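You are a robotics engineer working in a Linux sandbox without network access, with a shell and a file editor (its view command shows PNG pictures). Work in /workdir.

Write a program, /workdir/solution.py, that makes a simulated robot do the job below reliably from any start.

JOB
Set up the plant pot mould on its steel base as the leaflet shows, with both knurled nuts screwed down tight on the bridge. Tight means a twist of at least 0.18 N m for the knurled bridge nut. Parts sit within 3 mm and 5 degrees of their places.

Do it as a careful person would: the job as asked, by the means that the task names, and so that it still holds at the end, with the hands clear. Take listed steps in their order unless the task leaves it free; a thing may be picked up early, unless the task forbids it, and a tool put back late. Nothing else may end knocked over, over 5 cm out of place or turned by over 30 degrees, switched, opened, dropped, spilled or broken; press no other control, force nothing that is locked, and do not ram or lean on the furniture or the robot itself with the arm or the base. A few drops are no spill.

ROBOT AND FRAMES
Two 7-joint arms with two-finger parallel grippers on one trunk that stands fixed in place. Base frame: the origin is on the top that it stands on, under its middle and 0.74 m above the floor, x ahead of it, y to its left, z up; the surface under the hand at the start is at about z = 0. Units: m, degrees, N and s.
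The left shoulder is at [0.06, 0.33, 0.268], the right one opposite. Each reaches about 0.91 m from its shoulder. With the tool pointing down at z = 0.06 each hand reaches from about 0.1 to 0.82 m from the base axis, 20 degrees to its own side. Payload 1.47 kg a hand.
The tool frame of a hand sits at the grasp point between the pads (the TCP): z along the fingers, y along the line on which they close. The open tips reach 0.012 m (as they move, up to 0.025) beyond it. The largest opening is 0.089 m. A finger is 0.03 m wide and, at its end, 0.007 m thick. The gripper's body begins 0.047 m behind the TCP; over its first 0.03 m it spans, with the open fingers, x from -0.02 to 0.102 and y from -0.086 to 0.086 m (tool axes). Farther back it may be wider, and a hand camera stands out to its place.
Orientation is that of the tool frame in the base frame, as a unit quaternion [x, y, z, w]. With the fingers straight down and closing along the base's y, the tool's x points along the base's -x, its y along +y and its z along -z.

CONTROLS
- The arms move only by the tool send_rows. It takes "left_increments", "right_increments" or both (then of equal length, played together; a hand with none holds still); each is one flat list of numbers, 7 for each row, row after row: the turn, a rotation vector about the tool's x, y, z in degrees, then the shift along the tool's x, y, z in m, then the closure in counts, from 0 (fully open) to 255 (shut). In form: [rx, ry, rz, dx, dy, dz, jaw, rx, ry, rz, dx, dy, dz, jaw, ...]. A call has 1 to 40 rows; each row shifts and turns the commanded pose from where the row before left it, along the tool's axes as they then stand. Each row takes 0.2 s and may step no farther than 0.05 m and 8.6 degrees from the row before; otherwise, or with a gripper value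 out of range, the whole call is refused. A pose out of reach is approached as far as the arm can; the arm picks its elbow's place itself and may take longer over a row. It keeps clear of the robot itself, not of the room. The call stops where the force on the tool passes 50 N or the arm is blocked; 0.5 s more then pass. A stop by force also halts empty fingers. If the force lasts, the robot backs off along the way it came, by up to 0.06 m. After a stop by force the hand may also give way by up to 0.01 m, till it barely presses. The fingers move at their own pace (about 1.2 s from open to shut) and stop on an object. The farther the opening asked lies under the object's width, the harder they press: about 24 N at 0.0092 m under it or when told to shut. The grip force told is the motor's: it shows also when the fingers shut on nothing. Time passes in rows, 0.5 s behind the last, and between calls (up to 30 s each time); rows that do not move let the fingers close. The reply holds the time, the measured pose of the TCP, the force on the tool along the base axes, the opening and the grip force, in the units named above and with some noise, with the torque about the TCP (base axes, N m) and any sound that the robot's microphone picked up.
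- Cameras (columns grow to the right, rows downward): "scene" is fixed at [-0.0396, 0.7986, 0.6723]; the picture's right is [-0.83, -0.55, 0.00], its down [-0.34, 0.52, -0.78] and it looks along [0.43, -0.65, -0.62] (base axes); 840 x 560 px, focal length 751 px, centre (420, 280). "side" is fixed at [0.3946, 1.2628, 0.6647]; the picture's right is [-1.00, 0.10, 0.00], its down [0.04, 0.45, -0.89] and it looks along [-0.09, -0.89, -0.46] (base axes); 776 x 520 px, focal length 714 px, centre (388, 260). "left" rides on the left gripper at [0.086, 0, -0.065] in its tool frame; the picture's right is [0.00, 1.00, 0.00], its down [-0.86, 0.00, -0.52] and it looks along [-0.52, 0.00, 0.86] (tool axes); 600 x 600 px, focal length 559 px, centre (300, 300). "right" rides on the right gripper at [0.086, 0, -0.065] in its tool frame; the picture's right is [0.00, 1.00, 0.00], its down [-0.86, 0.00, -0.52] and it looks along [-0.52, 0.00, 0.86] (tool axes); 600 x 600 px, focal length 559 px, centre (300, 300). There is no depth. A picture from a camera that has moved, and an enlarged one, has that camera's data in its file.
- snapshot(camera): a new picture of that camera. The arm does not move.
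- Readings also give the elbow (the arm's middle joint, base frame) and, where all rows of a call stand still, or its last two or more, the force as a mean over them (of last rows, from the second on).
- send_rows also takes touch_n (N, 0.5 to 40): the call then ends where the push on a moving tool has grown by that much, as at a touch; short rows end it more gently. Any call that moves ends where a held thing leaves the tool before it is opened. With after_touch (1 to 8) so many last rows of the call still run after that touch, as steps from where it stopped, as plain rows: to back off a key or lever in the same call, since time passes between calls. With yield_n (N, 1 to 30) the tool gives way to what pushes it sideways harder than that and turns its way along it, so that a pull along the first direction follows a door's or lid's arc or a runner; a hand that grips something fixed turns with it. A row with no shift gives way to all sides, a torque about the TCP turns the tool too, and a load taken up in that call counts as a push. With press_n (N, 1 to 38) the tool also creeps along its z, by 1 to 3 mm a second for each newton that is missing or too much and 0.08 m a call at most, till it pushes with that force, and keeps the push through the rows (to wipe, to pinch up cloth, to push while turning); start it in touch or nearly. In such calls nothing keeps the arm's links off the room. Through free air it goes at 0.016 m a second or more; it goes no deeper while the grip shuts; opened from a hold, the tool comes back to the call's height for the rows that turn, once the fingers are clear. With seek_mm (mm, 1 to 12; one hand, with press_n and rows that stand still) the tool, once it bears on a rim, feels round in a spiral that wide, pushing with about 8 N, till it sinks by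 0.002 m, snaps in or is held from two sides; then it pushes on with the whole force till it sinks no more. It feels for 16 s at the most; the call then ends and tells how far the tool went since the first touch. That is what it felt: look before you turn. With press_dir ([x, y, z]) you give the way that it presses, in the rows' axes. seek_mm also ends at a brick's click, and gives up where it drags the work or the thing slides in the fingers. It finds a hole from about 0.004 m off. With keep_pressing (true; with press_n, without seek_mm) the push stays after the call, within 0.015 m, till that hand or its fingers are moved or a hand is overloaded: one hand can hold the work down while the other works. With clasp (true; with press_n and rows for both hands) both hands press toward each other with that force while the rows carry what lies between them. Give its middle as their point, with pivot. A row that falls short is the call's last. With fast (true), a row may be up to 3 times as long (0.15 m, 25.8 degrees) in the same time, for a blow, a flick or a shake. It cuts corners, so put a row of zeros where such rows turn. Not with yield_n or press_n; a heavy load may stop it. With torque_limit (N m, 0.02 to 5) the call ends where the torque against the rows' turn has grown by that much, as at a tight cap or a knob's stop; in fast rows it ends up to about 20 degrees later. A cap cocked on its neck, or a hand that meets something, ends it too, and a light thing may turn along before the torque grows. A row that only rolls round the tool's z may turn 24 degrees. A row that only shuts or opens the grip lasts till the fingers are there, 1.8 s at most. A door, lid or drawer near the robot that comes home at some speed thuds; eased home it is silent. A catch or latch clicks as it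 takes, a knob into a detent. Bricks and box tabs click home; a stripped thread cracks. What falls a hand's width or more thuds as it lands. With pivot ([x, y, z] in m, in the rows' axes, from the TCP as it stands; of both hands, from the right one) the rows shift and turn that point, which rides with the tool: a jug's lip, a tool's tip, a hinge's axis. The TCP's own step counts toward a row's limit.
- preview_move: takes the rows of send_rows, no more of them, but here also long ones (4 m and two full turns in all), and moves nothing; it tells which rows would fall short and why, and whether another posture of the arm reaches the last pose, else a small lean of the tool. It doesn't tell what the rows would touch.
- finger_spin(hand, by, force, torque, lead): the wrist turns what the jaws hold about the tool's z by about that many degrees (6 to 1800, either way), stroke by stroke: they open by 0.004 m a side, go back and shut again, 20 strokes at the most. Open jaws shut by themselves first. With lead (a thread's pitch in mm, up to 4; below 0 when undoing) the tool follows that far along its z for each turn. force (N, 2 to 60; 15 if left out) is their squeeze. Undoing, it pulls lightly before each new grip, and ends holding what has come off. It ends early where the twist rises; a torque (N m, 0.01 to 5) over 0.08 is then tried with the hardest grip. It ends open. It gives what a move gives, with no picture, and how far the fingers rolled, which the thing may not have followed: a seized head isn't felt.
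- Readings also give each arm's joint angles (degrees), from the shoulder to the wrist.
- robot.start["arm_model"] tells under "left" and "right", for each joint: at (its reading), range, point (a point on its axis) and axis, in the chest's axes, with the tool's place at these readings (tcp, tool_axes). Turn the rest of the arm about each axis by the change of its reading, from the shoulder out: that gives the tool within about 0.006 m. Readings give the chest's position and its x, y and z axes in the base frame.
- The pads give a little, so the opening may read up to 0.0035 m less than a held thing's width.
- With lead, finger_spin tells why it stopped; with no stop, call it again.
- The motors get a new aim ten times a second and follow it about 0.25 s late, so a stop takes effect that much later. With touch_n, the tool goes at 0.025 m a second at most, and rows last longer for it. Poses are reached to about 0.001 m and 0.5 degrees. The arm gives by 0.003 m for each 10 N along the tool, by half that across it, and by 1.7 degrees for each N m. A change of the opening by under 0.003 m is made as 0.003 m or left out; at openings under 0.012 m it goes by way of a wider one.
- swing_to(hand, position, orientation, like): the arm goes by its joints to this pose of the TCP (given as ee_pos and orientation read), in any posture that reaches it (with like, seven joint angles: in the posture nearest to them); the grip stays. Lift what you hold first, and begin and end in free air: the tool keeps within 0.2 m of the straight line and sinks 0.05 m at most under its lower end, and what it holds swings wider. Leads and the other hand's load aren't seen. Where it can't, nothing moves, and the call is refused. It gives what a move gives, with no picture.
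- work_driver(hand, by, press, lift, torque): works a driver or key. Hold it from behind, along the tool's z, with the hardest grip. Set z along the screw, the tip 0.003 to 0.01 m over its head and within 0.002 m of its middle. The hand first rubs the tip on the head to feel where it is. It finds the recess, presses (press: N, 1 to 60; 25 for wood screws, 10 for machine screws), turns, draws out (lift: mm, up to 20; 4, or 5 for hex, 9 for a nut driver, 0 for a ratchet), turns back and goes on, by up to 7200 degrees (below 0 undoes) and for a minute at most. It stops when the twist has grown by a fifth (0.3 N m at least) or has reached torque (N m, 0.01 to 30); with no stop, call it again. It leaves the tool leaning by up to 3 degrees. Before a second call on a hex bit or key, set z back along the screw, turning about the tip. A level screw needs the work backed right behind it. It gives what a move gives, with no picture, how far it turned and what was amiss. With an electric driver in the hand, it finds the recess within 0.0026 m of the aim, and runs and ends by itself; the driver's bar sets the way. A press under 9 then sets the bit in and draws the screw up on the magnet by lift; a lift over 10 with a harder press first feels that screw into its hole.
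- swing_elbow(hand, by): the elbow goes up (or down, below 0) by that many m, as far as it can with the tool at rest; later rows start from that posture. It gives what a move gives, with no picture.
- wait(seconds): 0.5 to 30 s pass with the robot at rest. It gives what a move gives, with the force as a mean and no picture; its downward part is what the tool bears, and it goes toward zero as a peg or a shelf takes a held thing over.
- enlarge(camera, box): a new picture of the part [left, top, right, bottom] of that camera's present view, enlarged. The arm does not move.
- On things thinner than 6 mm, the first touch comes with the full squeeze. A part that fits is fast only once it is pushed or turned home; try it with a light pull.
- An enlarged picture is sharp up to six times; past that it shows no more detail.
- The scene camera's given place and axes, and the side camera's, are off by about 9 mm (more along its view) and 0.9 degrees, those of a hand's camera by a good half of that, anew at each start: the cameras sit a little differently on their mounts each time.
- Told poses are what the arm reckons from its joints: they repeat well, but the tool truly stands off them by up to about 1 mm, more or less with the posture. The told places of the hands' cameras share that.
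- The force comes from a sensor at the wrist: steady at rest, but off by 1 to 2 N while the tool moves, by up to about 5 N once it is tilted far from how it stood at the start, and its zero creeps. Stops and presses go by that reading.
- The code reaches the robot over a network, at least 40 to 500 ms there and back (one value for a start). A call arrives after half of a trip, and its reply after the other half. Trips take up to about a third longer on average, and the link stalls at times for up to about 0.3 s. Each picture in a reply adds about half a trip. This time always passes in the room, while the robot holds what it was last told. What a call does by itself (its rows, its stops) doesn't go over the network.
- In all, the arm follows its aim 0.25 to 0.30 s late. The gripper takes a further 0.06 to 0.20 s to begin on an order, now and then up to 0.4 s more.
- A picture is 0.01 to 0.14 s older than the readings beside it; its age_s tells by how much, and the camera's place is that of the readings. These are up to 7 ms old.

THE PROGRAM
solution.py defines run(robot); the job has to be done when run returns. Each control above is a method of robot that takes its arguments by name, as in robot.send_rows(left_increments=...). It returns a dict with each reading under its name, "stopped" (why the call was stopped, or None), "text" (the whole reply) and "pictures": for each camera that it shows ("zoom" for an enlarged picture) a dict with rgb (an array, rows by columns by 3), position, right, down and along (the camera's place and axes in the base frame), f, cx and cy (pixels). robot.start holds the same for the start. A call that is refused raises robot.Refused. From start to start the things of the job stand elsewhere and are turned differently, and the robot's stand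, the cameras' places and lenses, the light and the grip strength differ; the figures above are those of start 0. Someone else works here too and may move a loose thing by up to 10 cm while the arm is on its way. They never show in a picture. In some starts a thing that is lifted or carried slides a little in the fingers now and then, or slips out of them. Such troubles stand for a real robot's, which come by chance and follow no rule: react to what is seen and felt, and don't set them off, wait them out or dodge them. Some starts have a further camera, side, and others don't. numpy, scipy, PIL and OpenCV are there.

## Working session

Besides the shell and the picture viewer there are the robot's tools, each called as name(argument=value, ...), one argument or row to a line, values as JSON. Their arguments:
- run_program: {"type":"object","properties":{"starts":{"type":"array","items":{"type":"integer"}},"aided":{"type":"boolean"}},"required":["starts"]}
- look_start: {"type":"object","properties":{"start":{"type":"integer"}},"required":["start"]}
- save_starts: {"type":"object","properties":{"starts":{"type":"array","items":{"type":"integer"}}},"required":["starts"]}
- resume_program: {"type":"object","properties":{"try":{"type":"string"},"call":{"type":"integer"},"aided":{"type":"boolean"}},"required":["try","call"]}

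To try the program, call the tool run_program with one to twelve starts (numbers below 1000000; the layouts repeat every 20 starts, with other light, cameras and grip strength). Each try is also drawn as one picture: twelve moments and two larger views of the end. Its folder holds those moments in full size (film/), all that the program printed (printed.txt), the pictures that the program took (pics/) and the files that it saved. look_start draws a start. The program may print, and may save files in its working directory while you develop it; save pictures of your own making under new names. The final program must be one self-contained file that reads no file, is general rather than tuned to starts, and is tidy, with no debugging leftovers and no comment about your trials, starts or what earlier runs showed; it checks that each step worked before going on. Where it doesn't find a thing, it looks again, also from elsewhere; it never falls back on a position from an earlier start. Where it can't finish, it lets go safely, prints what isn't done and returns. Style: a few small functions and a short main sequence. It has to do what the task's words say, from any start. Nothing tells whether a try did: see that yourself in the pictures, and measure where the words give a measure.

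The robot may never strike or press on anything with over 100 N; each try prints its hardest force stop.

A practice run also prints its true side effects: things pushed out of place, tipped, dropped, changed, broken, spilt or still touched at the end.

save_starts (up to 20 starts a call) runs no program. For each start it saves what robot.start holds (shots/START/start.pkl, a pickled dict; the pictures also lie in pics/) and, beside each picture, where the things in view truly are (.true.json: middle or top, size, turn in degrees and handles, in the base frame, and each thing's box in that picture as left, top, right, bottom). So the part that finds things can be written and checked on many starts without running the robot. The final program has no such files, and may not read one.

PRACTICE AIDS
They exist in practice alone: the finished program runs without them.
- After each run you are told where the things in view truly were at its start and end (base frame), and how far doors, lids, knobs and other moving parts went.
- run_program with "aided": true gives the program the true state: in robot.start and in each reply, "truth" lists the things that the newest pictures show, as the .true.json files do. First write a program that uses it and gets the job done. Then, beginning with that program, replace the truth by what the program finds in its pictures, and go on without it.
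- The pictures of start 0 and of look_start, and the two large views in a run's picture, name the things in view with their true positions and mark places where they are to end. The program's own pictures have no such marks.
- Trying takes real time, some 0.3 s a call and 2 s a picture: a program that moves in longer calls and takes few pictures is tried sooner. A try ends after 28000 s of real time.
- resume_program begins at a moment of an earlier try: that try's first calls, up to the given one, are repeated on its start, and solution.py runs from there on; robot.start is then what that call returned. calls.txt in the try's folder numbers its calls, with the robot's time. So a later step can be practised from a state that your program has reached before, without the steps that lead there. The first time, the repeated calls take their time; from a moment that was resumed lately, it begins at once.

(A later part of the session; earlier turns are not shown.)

View /workdir/dev/m0.png

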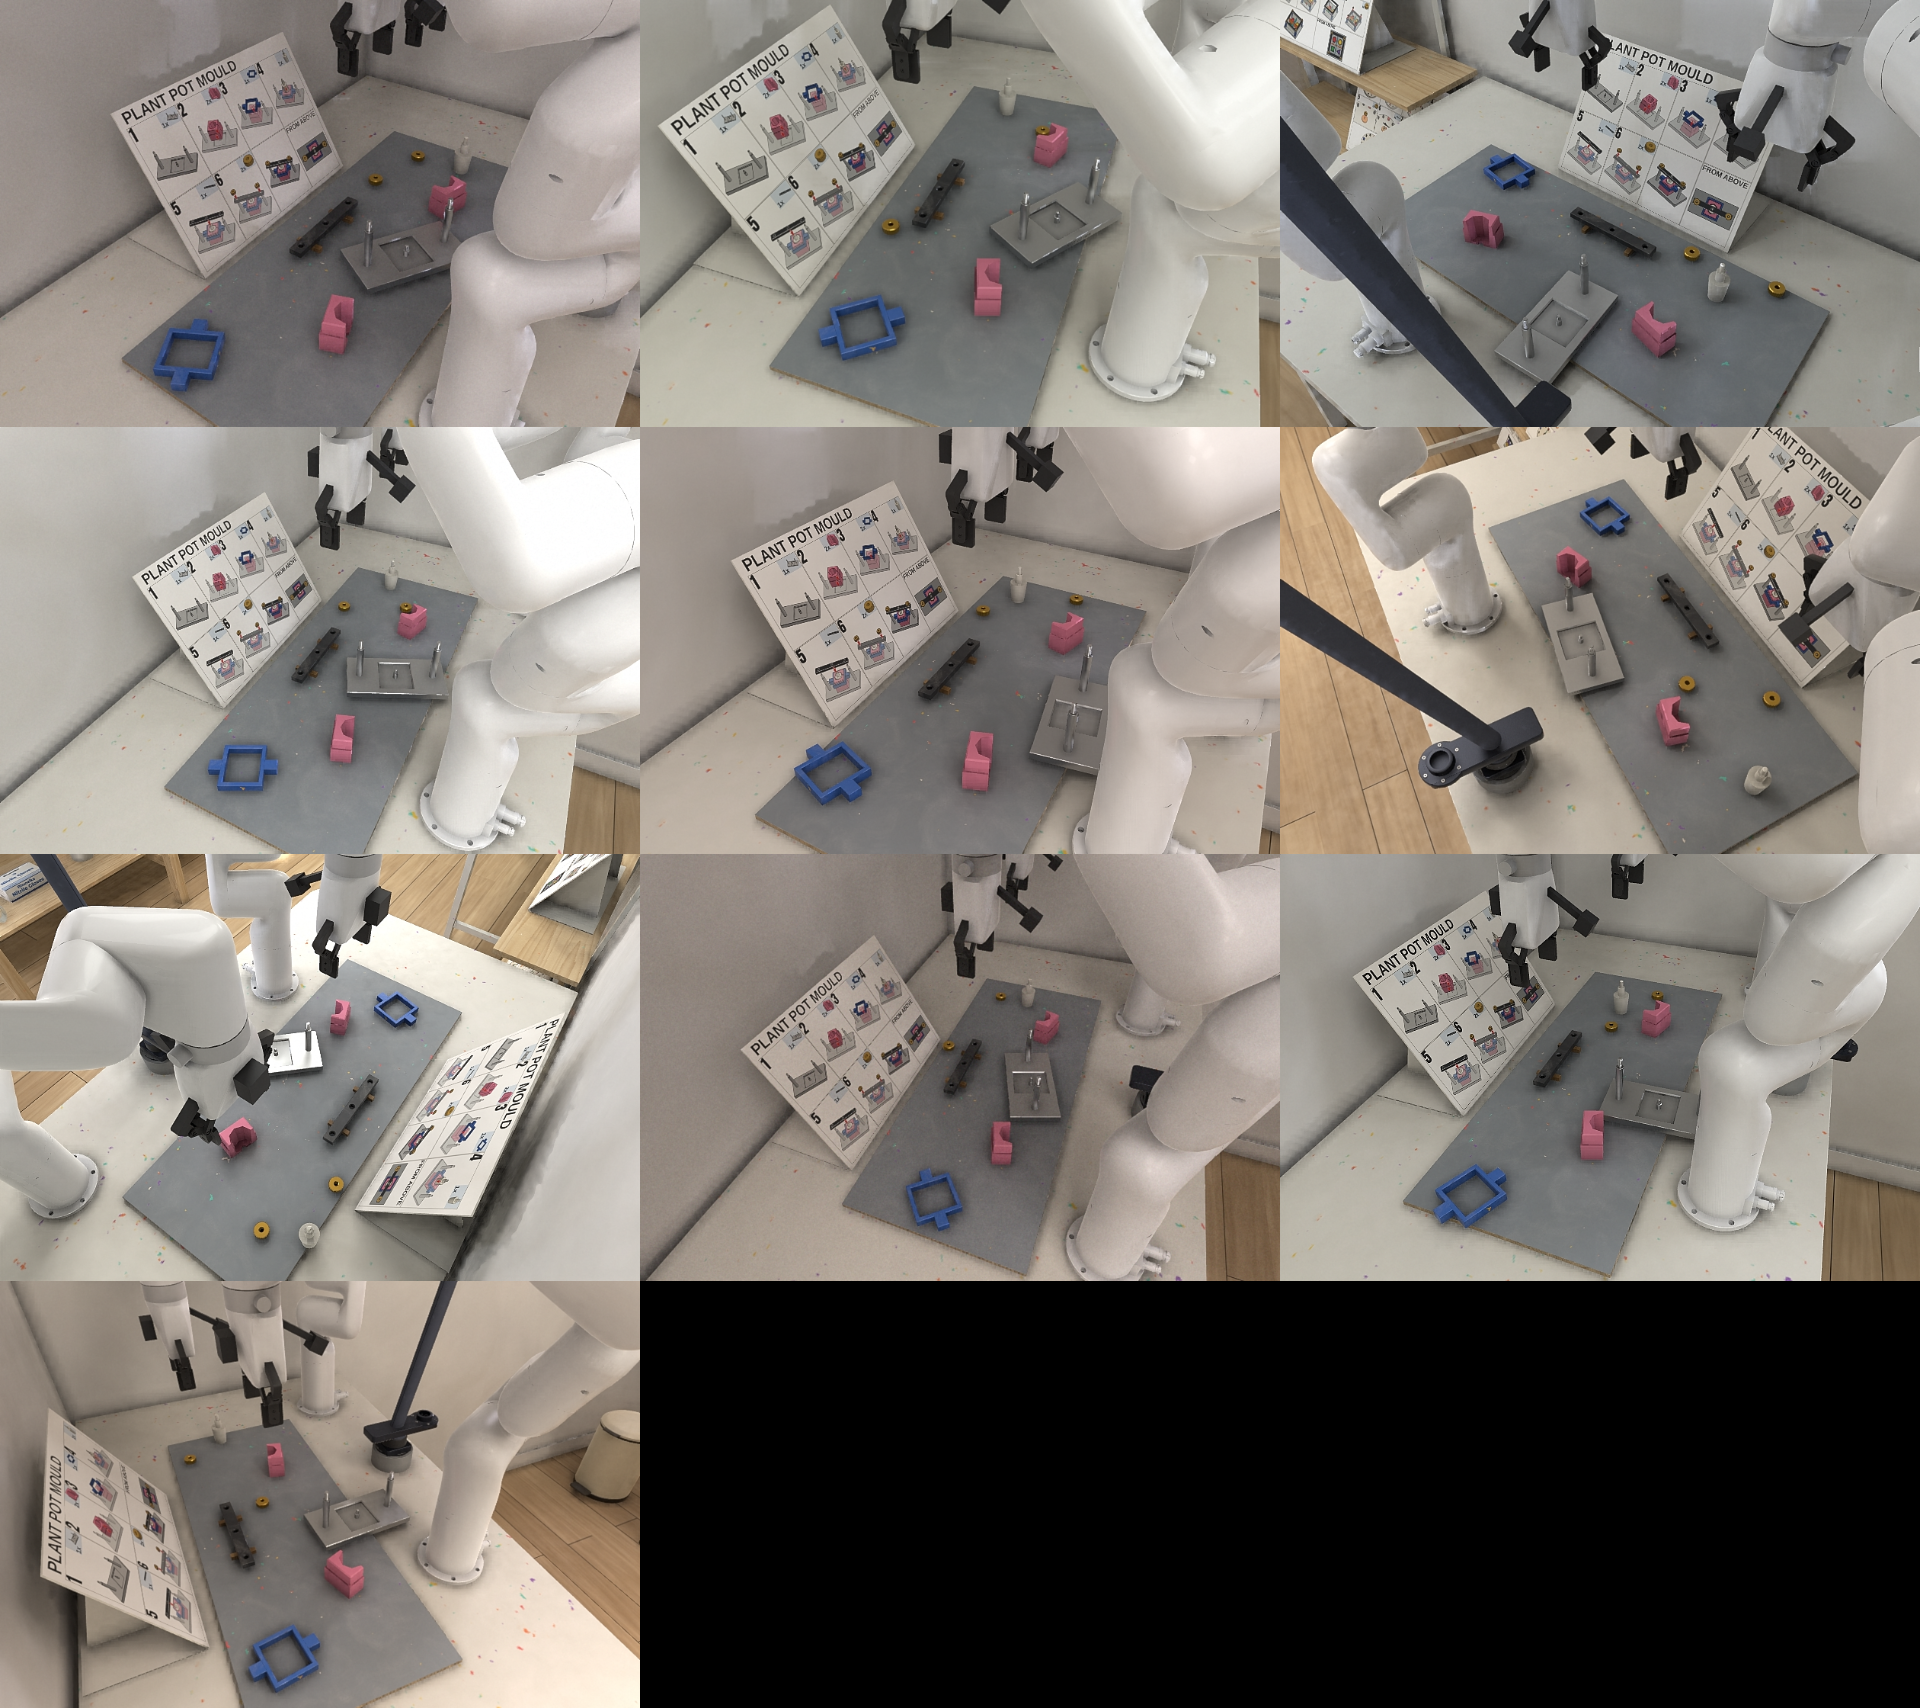

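View /workdir/dev/m1.png

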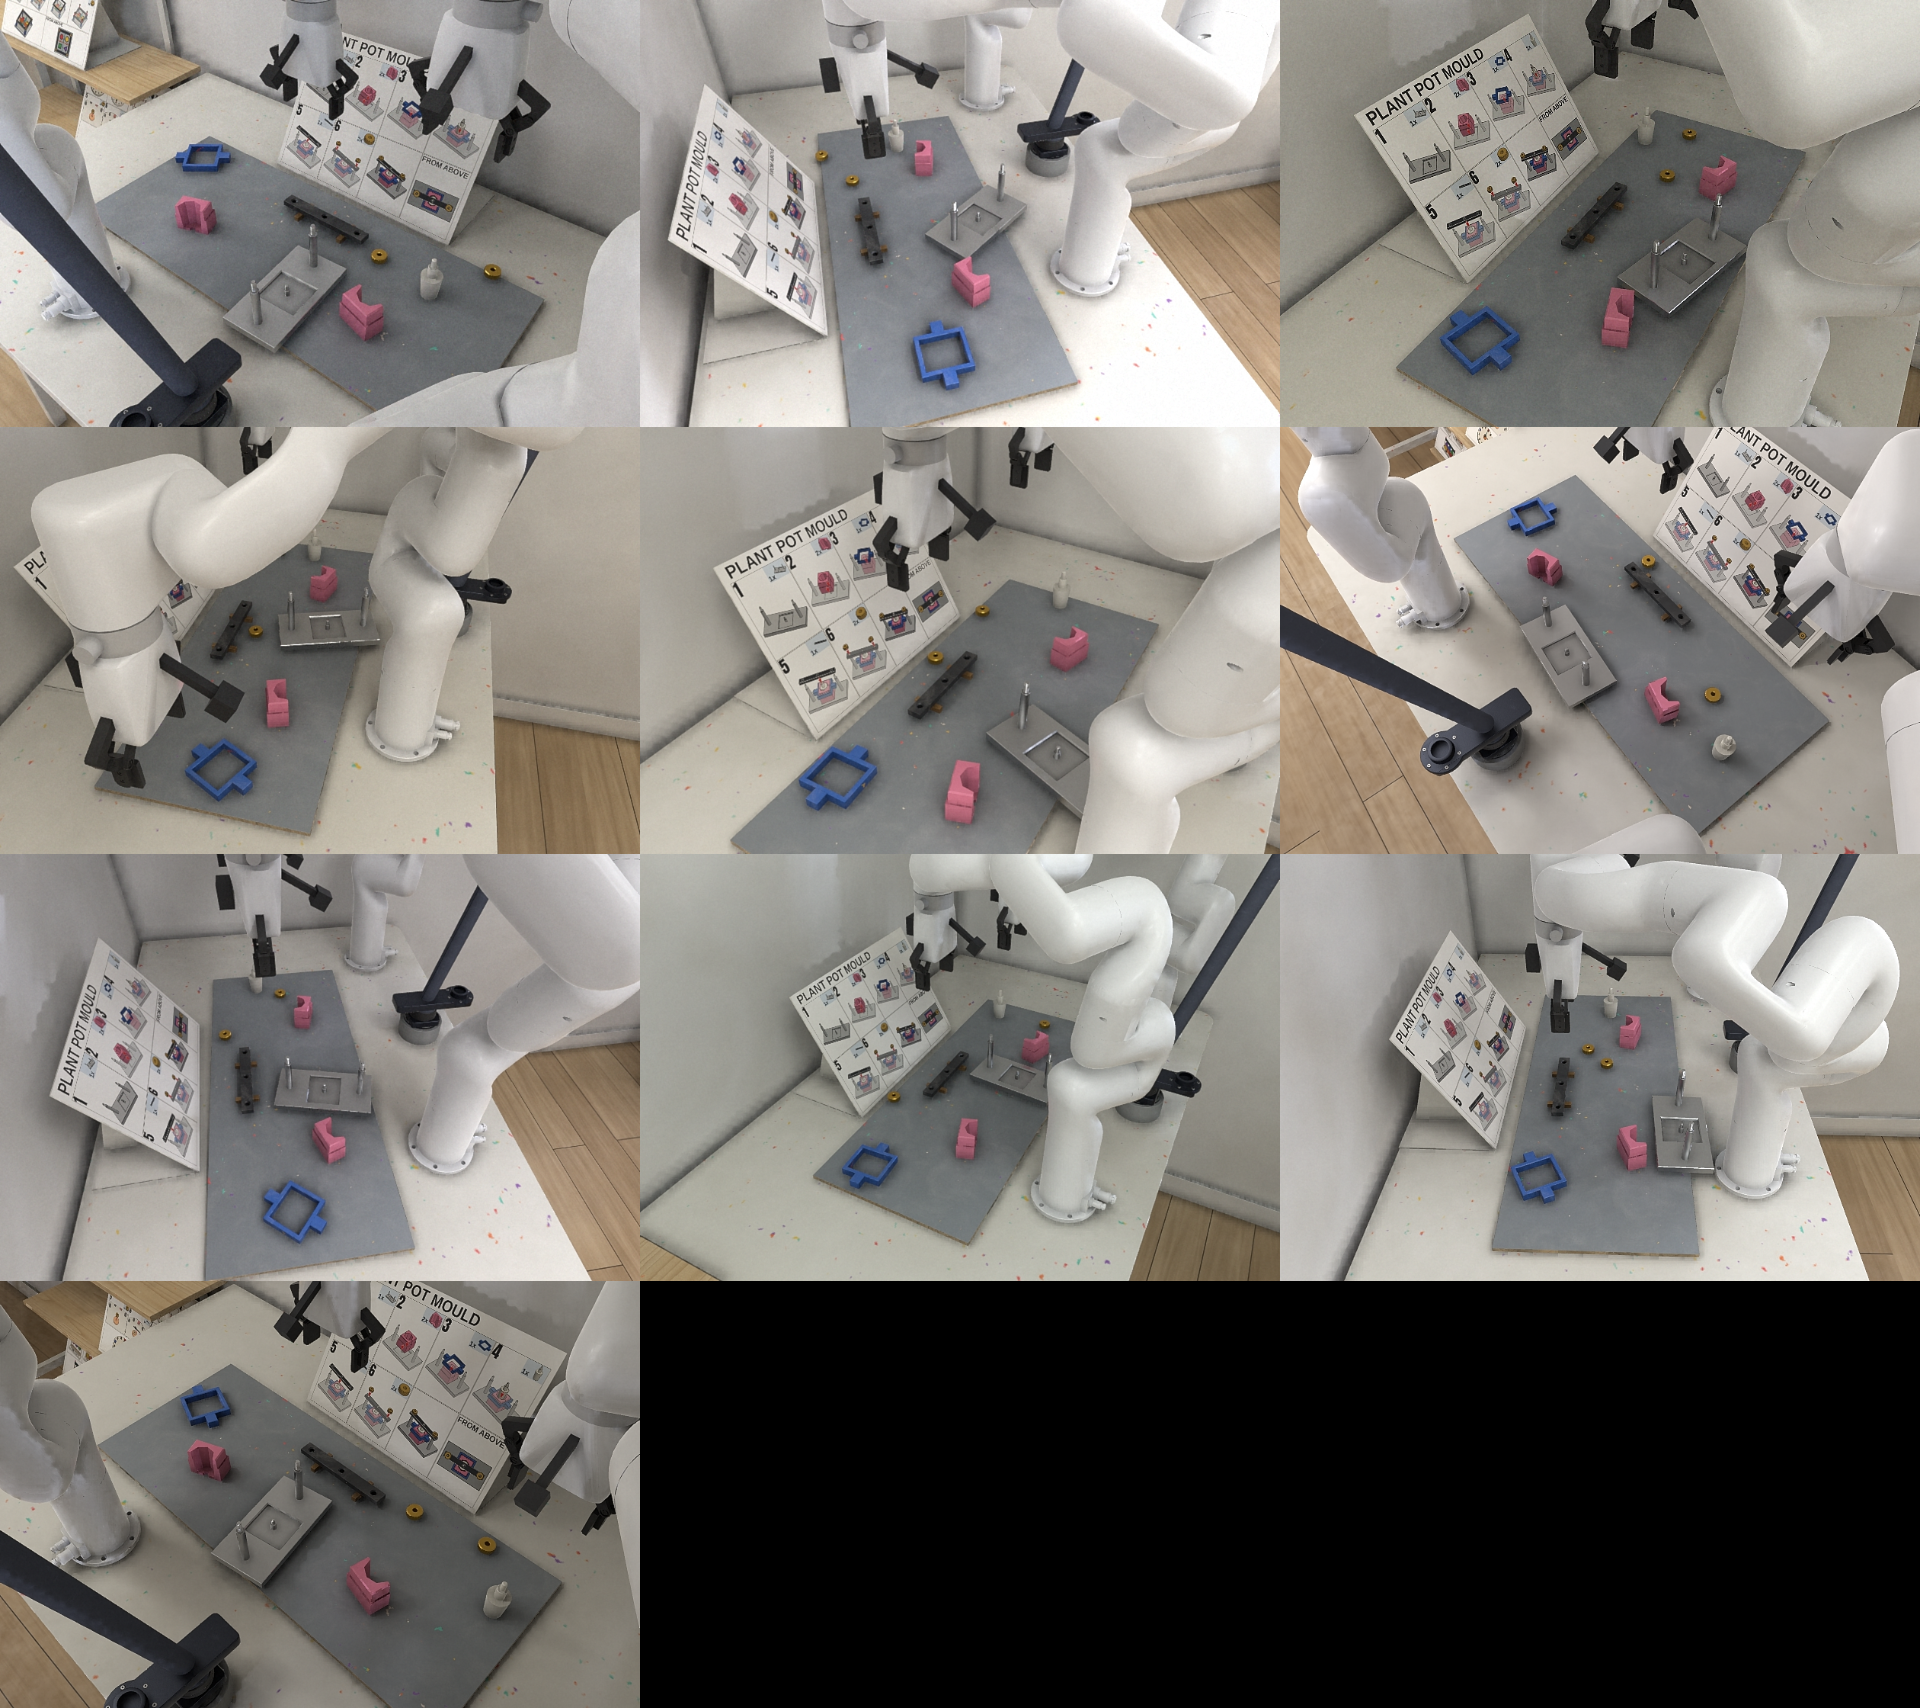

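```bash
cd /workdir; cat > dev/lib0.py <<'EOF'
import numpy as np, cv2, pickle, time
from scipy.spatial.transform import Rotation as Rot
DOWN = np.array([[-1.,0,0],[0,1,0],[0,0,-1]])
def Rz(d): return Rot.from_euler('z',d,degrees=True).as_matrix()
def Ry(d): return Rot.from_euler('y',d,degrees=True).as_matrix()
def Rx(d): return Rot.from_euler('x',d,degrees=True).as_matrix()
class Arm:
    def __init__(s, robot, side):
        s.robot=robot; s.side=side; s.jaw=0; s.take(robot.start)
    def take(s,r):
        s.r=r; s.p=np.array(r[s.side+'_ee_pos']); s.R=Rot.from_quat(r[s.side+'_orientation']).as_matrix(); return r
    def rows(s,p,R,step=0.04,turn=8,n=1):
        rv=Rot.from_matrix(s.R.T@R).as_rotvec(degrees=True); d=np.array(p)-s.p
        n=max(n,int(np.ceil(max(np.linalg.norm(d)/step,np.linalg.norm(rv)/turn))))
        out=[];Rc=s.R
        for i in range(n):
            out+=[*(rv/n),*(Rc.T@d/n),s.jaw]
            Rc=Rc@Rot.from_rotvec(rv/n,degrees=True).as_matrix()
        return [float(v) for v in out]
    def send(s,rows,**k):
        return s.take(s.robot.send_rows(**{s.side+'_increments':rows},**k))
    def move(s,p,R=None,step=0.04,turn=8,n=1,**k):
        R=s.R if R is None else R
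        r=s.send(s.rows(p,R,step,turn,n),**k)
        print(s.side,'move',np.round(p,4),'err',np.round((s.p-p)*1000,1),np.round(Rot.from_matrix(s.R@R.T).as_rotvec(degrees=True),2),r['stopped'],r[s.side+'_contact_force'],r[s.side+'_joint angles'],r['clock'],list(r['pictures']))
        return r
    def grip(s,jaw):
        s.jaw=jaw; return s.send([0,0,0,0,0,0,jaw])
CAMP=np.array([0.086,0,-0.065]); CAMA=np.array([-0.515,0,0.857])
def view_pose(target,dist,yaw,pitch):
    R=Rz(yaw)@Ry(pitch)@DOWN
    return np.array(target)-R@CAMA*dist-R@CAMP,R
EOF
cat dev/lib0.py > solution.py; cat >> solution.py <<'EOF'
def run(robot):
    L=Arm(robot,'left'); Rr=Arm(robot,'right')
    r=Rr.move([0.35,-0.4,0.3],DOWN)
    print(r['text'])
    r=L.move([0.36,0.116,0.33],Ry(-12)@DOWN)
    print(r['text'])
    r=robot.snapshot(camera='left'); print(r.keys())
    r=robot.enlarge(camera='left',box=[0,0,600,600]); print(r['text'],{k:(v if k!='rgb' else v.shape) for k,v in r['pictures']['zoom'].items()})
    for y in (-0.04,0.065,0.17,0.275):
        for (x,z) in ((0.575,0.065),(0.655,0.17)):
            p,R=view_pose([x,y,z],0.27,0,-15)
            L.move(p,R)
            r=robot.enlarge(camera='left',box=[150,150,450,450])
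EOF
```

```text
(no output)
```

run_program(
  starts=[0],
  aided=true,
)

```text
start 0: the program ran to its end; ended at 17 s after 20 calls; force stops 0; side effects: none; picture: runs/002_start0/film.png
truly, at the start (base frame, m): steel mould base middle [0.275, 0.098, 0.063], turned 58.0 degrees; silicone mould half middle [0.279, 0.306, 0.037], turned -70.0 degrees; silicone mould half middle [0.279, -0.074, 0.037], turned 75.0 degrees; clamping collar middle [0.428, 0.457, 0.017], turned -61.0 degrees; pot core middle [0.311, -0.212, 0.05], turned 171.0 degrees; core bridge middle [0.429, 0.116, 0.025], turned -90.0 degrees; knurled bridge nut middle [0.435, -0.072, 0.016], turned -55.0 degrees; knurled bridge nut middle [0.406, -0.202, 0.016], turned -175.0 degrees; pot mould work board middle [0.339, 0.116, 0.01], turned -90.0 degrees; pot mould leaflet middle [0.624, 0.116, 0.133], turned -90.0 degrees
truly, at the end (base frame, m): steel mould base middle [0.275, 0.098, 0.063], turned 58.0 degrees; silicone mould half middle [0.279, 0.306, 0.037], turned -70.0 degrees; silicone mould half middle [0.279, -0.074, 0.037], turned 75.0 degrees; clamping collar middle [0.428, 0.457, 0.017], turned -61.0 degrees; pot core middle [0.311, -0.212, 0.05], turned 171.0 degrees; core bridge middle [0.429, 0.116, 0.025], turned -90.0 degrees; knurled bridge nut middle [0.435, -0.072, 0.016], turned -55.0 degrees; knurled bridge nut middle [0.406, -0.202, 0.016], turned -175.0 degrees; pot mould leaflet middle [0.624, 0.116, 0.133], turned -90.0 degrees; pot mould work board middle [0.339, 0.116, 0.01], turned -90.0 degrees
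k: 2.2
left_ee_pos: [0.3605, 0.1154, 0.3299]
left_orientation: [-0.001, 0.995, 0.0, 0.104]
left_contact_force: [-0.1, -0.2, -0.2]
left_wrist_torque: [0.04, -0.03, 0.0]
left_finger_gap: 0.0888
left_gripper_force: 0.0
left_joint angles: [41.3, -29.1, -0.9, 130.2, -8.7, 70.1, -137.1]
left_elbow: [-0.012, 0.3941, 0.5501]
right_ee_pos: [0.4073, -0.2303, 0.2877]
right_orientation: [-0.006, 1.0, -0.006, -0.002]
right_contact_force: [0.0, 0.5, -0.3]
right_wrist_torque: [-0.07, 0.01, 0.01]
right_finger_gap: 0.0888
right_gripper_force: 0.1
right_joint angles: [59.4, -28.5, -35.1, 128.5, -17.0, 76.5, -148.8]
right_elbow: [0.0341, -0.4331, 0.5462]
left joints allow a turn about the tool's z of: [90.0, -360.0]
the right forearm leant on something, up to 22 N
chest position: [0.0, -0.0001, 0.268]
chest axes: [[1.0, 0.0, 0.0], [0.0, 1.0, -0.0002], [0.0, 0.0002, 1.0]]
hardest press of base, trunk or arm so far: 146 N
stops so far: 1
dict_keys(['stopped', 'text', 'taken', 'truth', 'pictures'])
1.00 times; it has an f, cx and cy of its own {'position': array([0.2628, 0.115 , 0.3743]), 'right': array([-2.0e-04,  1.0e+00,  1.7e-03]), 'down': array([ 0.7327, -0.001 ,  0.6805]), 'along': array([ 0.6805,  0.0013, -0.7327]), 'f': 558.8, 'cx': 300.0, 'cy': 300.0, 'age_s': 0.109, 'rgb': (600, 600, 3)}
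left move [ 0.4807 -0.04    0.212 ] err [-0.7 -0.4 -0.2] [0.11 0.3  0.01] None [-0.1, 0.0, 0.0] [42.1, 10.7, 2.9, 109.8, -14.3, 50.0, -126.8] 4.5 []
left move [ 0.5607 -0.04    0.317 ] err [-0.9  0.4  0.9] [-0.1  -0.4  -0.13] None [0.1, -0.2, -0.1] [37.9, 19.0, 2.4, 81.6, -11.3, 67.9, -136.8] 6.1 []
left move [0.4807 0.065  0.212 ] err [0.1 0.2 0.6] [ 0.01  0.07 -0.11] None [-0.1, -0.3, -0.2] [34.0, -1.9, 1.1, 125.6, -12.1, 44.6, -137.2] 8.1 []
left move [0.5607 0.065  0.317 ] err [-0.6 -0.1 -0.9] [ 0.01  0.07 -0.11] None [0.5, -0.6, 0.0] [31.2, 6.6, -0.5, 98.6, -8.4, 62.2, -146.3] 9.8 []
left move [0.4807 0.17   0.212 ] err [ 0.3 -0.4  0.7] [-0.11 -0.06 -0.01] None [-0.2, -0.2, -0.2] [27.1, -11.7, -4.1, 136.5, -9.9, 41.6, -150.4] 11.7 []
left move [0.5607 0.17   0.317 ] err [ 0.   0.3 -0.4] [-0.11 -0.06 -0.01] None [-0.1, 0.0, -0.5] [26.0, -2.2, -6.4, 109.2, -6.0, 59.0, -157.9] 13.4 []
left move [0.4807 0.275  0.212 ] err [-0.9 -0.5  0.4] [-0.1  -0.06 -0.13] None [-0.1, 0.0, -0.3] [24.3, -18.4, -15.6, 142.4, -10.8, 40.8, -163.9] 15.2 []
left move [0.5607 0.275  0.317 ] err [ 0.8  0.2 -0.4] [0.34 0.07 0.04] None [0.0, -0.3, -0.2] [25.6, -7.0, -17.6, 114.2, -5.2, 57.8, -170.0] 16.9 []
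```

```bash
cd /workdir; ls -R runs/002_start0; cat runs/002_start0/printed.txt | head -40; cat runs/002_start0/calls.txt | cut -c1-200
```

```text
runs/002_start0:
calls.txt
film
film.png
pics
printed.txt
solution.py

runs/002_start0/film:
00_0s.png
01_0s.png
02_6s.png
03_6s.png
04_6s.png
05_12s.png
06_12s.png
07_17s.png
08_17s.png
09_17s.png
10_17s.png
11_17s.png

runs/002_start0/pics:
000_left.json
000_left.png
000_right.json
000_right.png
000_scene.json
000_scene.png
000_side.json
000_side.png
003_left.json
003_left.png
004_zoom.json
004_zoom.png
006_zoom.json
006_zoom.png
009_zoom.json
009_zoom.png
011_zoom.json
011_zoom.png
013_zoom.json
013_zoom.png
016_zoom.json
016_zoom.png
018_zoom.json
018_zoom.png
020_zoom.json
020_zoom.png
023_zoom.json
023_zoom.png
right move [ 0.35 -0.4   0.3 ] err [ 57.4 170.  -12. ] [-0.69  0.11  0.69] stopped in row 3 (right hand): the arm was blocked (forearm on something outside); the commanded pose is now the measured one [-0.1, 0.5, 0.6] [59.5, -28.5, -35.2, 128.5, -17.0, 76.5, -148.8] 1.1 []
clock: 1.1
left_ee_pos: [0.3829, 0.0796, 0.341]
left_orientation: [0.0, 1.0, 0.0, -0.001]
left_contact_force: [-0.3, 0.1, 0.1]
left_wrist_torque: [-0.01, -0.04, 0.0]
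left_finger_gap: 0.0888
left_gripper_force: 0.1
left_joint angles: [42.3, -13.6, -3.9, 112.6, -0.9, 81.1, -141.4]
left_elbow: [0.0489, 0.345, 0.565]
right_ee_pos: [0.4074, -0.23, 0.288]
right_orientation: [-0.006, 1.0, -0.006, -0.001]
right_contact_force: [-0.1, 0.5, 0.6]
right_wrist_torque: [-0.07, -0.02, 0.0]
right_finger_gap: 0.0888
right_gripper_force: 0.1
right_joint angles: [59.5, -28.5, -35.2, 128.5, -17.0, 76.5, -148.8]
right_elbow: [0.0341, -0.4331, 0.5462]
right joints allow a turn about the tool's z of: [350.0, -80.0]
the right forearm leant on something, up to 158 N
chest position: [0.0, -0.0002, 0.268]
chest axes: [[1.0, -0.0002, -0.0001], [0.0002, 1.0, -0.0002], [0.0001, 0.0002, 1.0]]
hardest press of base, trunk or arm so far: 146 N
stops so far: 1
stopped in row 3 (right hand): the arm was blocked (forearm on something outside); the commanded pose is now the measured one
left move [0.36  0.116 0.33 ] err [ 0.5 -0.6 -0.1] [-0.01  0.07  0.11] None [-0.1, -0.2, -0.2] [41.3, -29.1, -0.9, 130.2, -8.7, 70.1, -137.1] 2.2 []
clock: 2.2
left_ee_pos: [0.3605, 0.1154, 0.3299]
left_orientation: [-0.001, 0.995, 0.0, 0.104]
left_contact_force: [-0.1, -0.2, -0.2]
left_wrist_torque: [0.04, -0.03, 0.0]
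left_finger_gap: 0.0888
left_gripper_force: 0.0
left_joint angles: [41.3, -29.1, -0.9, 130.2, -8.7, 70.1, -137.1]
left_elbow: [-0.012, 0.3941, 0.5501]
right_ee_pos: [0.4073, -0.2303, 0.2877]
right_orientation: [-0.006, 1.0, -0.006, -0.002]
right_contact_force: [0.0, 0.5, -0.3]
right_wrist_torque: [-0.07, 0.01, 0.01]
right_finger_gap: 0.0888
1 1.1 s send_rows
2 2.2 s send_rows
3 2.4 s snapshot
4 2.5 s enlarge
5 4.5 s send_rows
6 4.6 s enlarge
7 6.1 s send_rows
8 6.3 s enlarge
9 8.1 s send_rows
10 8.3 s enlarge
11 9.8 s send_rows
12 9.9 s enlarge
13 11.7 s send_rows
14 11.8 s enlarge
15 13.4 s send_rows
16 13.5 s enlarge
17 15.2 s send_rows
18 15.3 s enlarge
19 16.9 s send_rows
20 17.0 s enlarge
```

View /workdir/runs/002_start0/film.png

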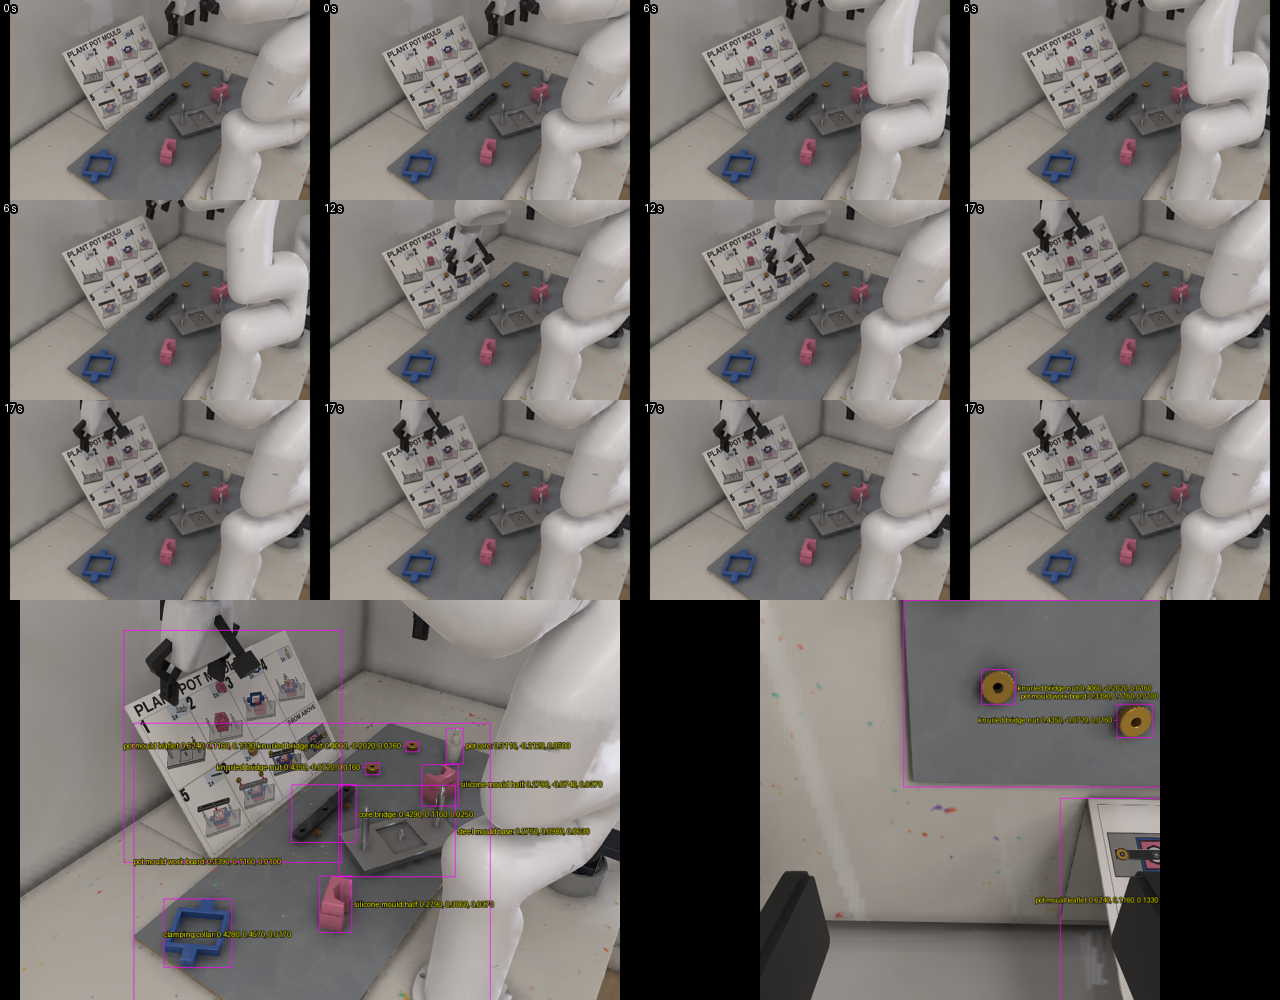

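```bash
cd /workdir; python3 -c "
import cv2,numpy as np,glob
fs=sorted(glob.glob('runs/002_start0/pics/*zoom.png'))[1:]
ims=[cv2.imread(f)[::-1,::-1] for f in fs]
print([i.shape for i in ims])
top=[ims[i] for i in (7,5,3,1)]; bot=[ims[i] for i in (6,4,2,0)]
cv2.imwrite('dev/a.png',cv2.resize(np.vstack([np.hstack(top),np.hstack(bot)]),None,fx=.83,fy=.83,interpolation=cv2.INTER_AREA))
"
```

```text
[(600, 600, 3), (600, 600, 3), (600, 600, 3), (600, 600, 3), (600, 600, 3), (600, 600, 3), (600, 600, 3), (600, 600, 3)]
```

View /workdir/dev/a.png

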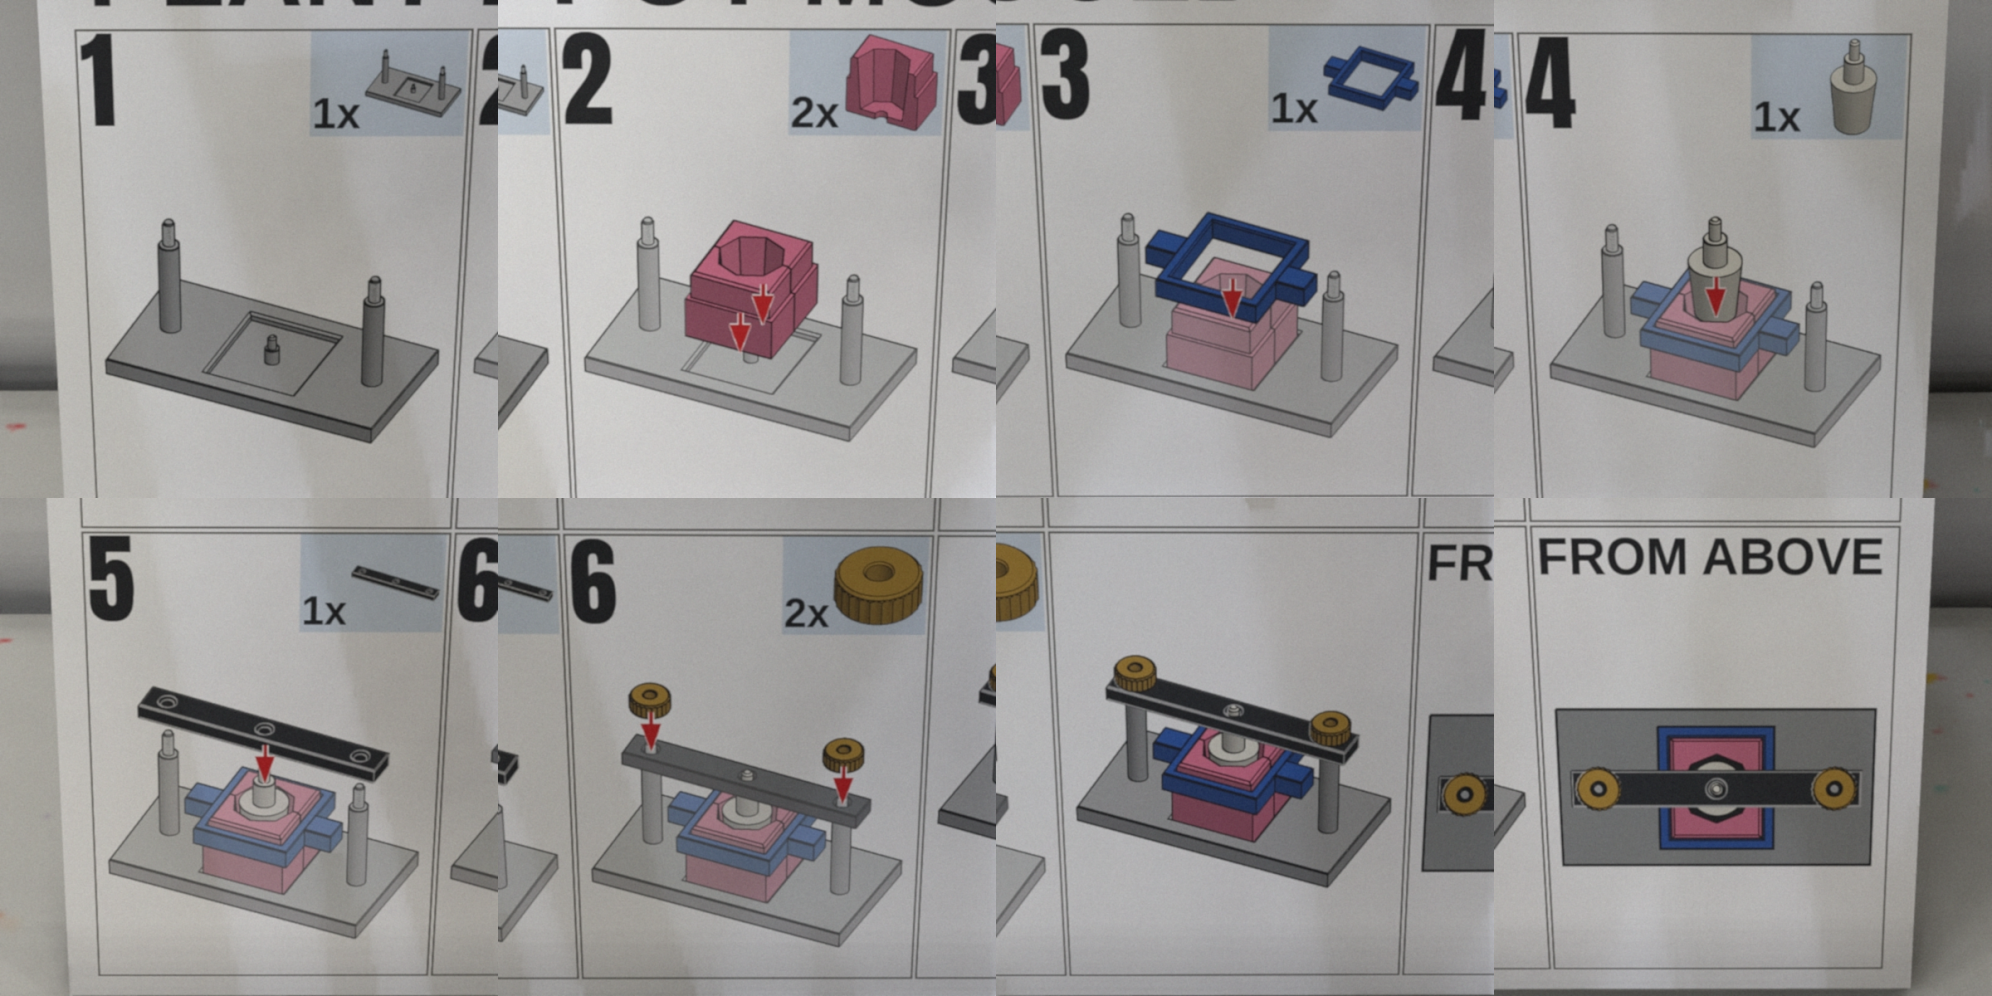

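```bash
cd /workdir; cat > dev/geo.py <<'EOF'
import numpy as np, json, cv2, pickle
def load(f):
    c=json.load(open(f.replace('.png','.json'))); 
    c={k:(np.array(v) if isinstance(v,list) else v) for k,v in c.items()}
    c['rgb']=cv2.imread(f)[:,:,::-1].copy(); return c
def ray(c,u,v): return c['along']+c['right']*(u-c['cx'])/c['f']+c['down']*(v-c['cy'])/c['f']
def hit(c,u,v,z):
    d=ray(c,u,v); return c['position']+d*(z-c['position'][2])/d[2]
def proj(c,P):
    d=np.asarray(P)-c['position']; w=d@c['along']
    return np.stack([c['cx']+c['f']*(d@c['right'])/w,c['cy']+c['f']*(d@c['down'])/w],-1)
def ortho(c,z,x0,x1,y0,y1,res):
    xs=np.arange(x1,x0,-res); ys=np.arange(y1,y0,-res)
    X,Y=np.meshgrid(xs,ys,indexing='ij'); P=np.stack([X,Y,np.full_like(X,z)],-1)
    uv=(proj(c,P)-0.5).astype(np.float32)
    uv[(P-c['position'])@c['along']<0]=-10
    return cv2.remap(c['rgb'],uv[...,0],uv[...,1],cv2.INTER_LINEAR)
EOF
python3 -c "
import sys; sys.path.insert(0,'dev')
from geo import *
ims=[]
for s in range(20):
    d=pickle.load(open(f'shots/{s}/start.pkl','rb'))
    im=ortho(d['pictures']['side'],0,-0.2,1.0,-1.0,0.8,0.004).copy()
    for y in (-0.5,-0.6,-0.7): cv2.line(im,(int((0.8-y)/.004),0),(int((0.8-y)/.004),30),(255,0,0))
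    for x in (0.7,0.8): cv2.line(im,(0,int((1-x)/.004)),(200,int((1-x)/.004)),(255,0,0))
    cv2.putText(im,str(s),(5,20),0,.7,(255,255,0),2)
    ims.append(im)
cv2.imwrite('dev/a.png',np.vstack([np.hstack(ims[i*4:i*4+4]) for i in range(5)])[:,:,::-1])
"
```

```text
(no output)
```

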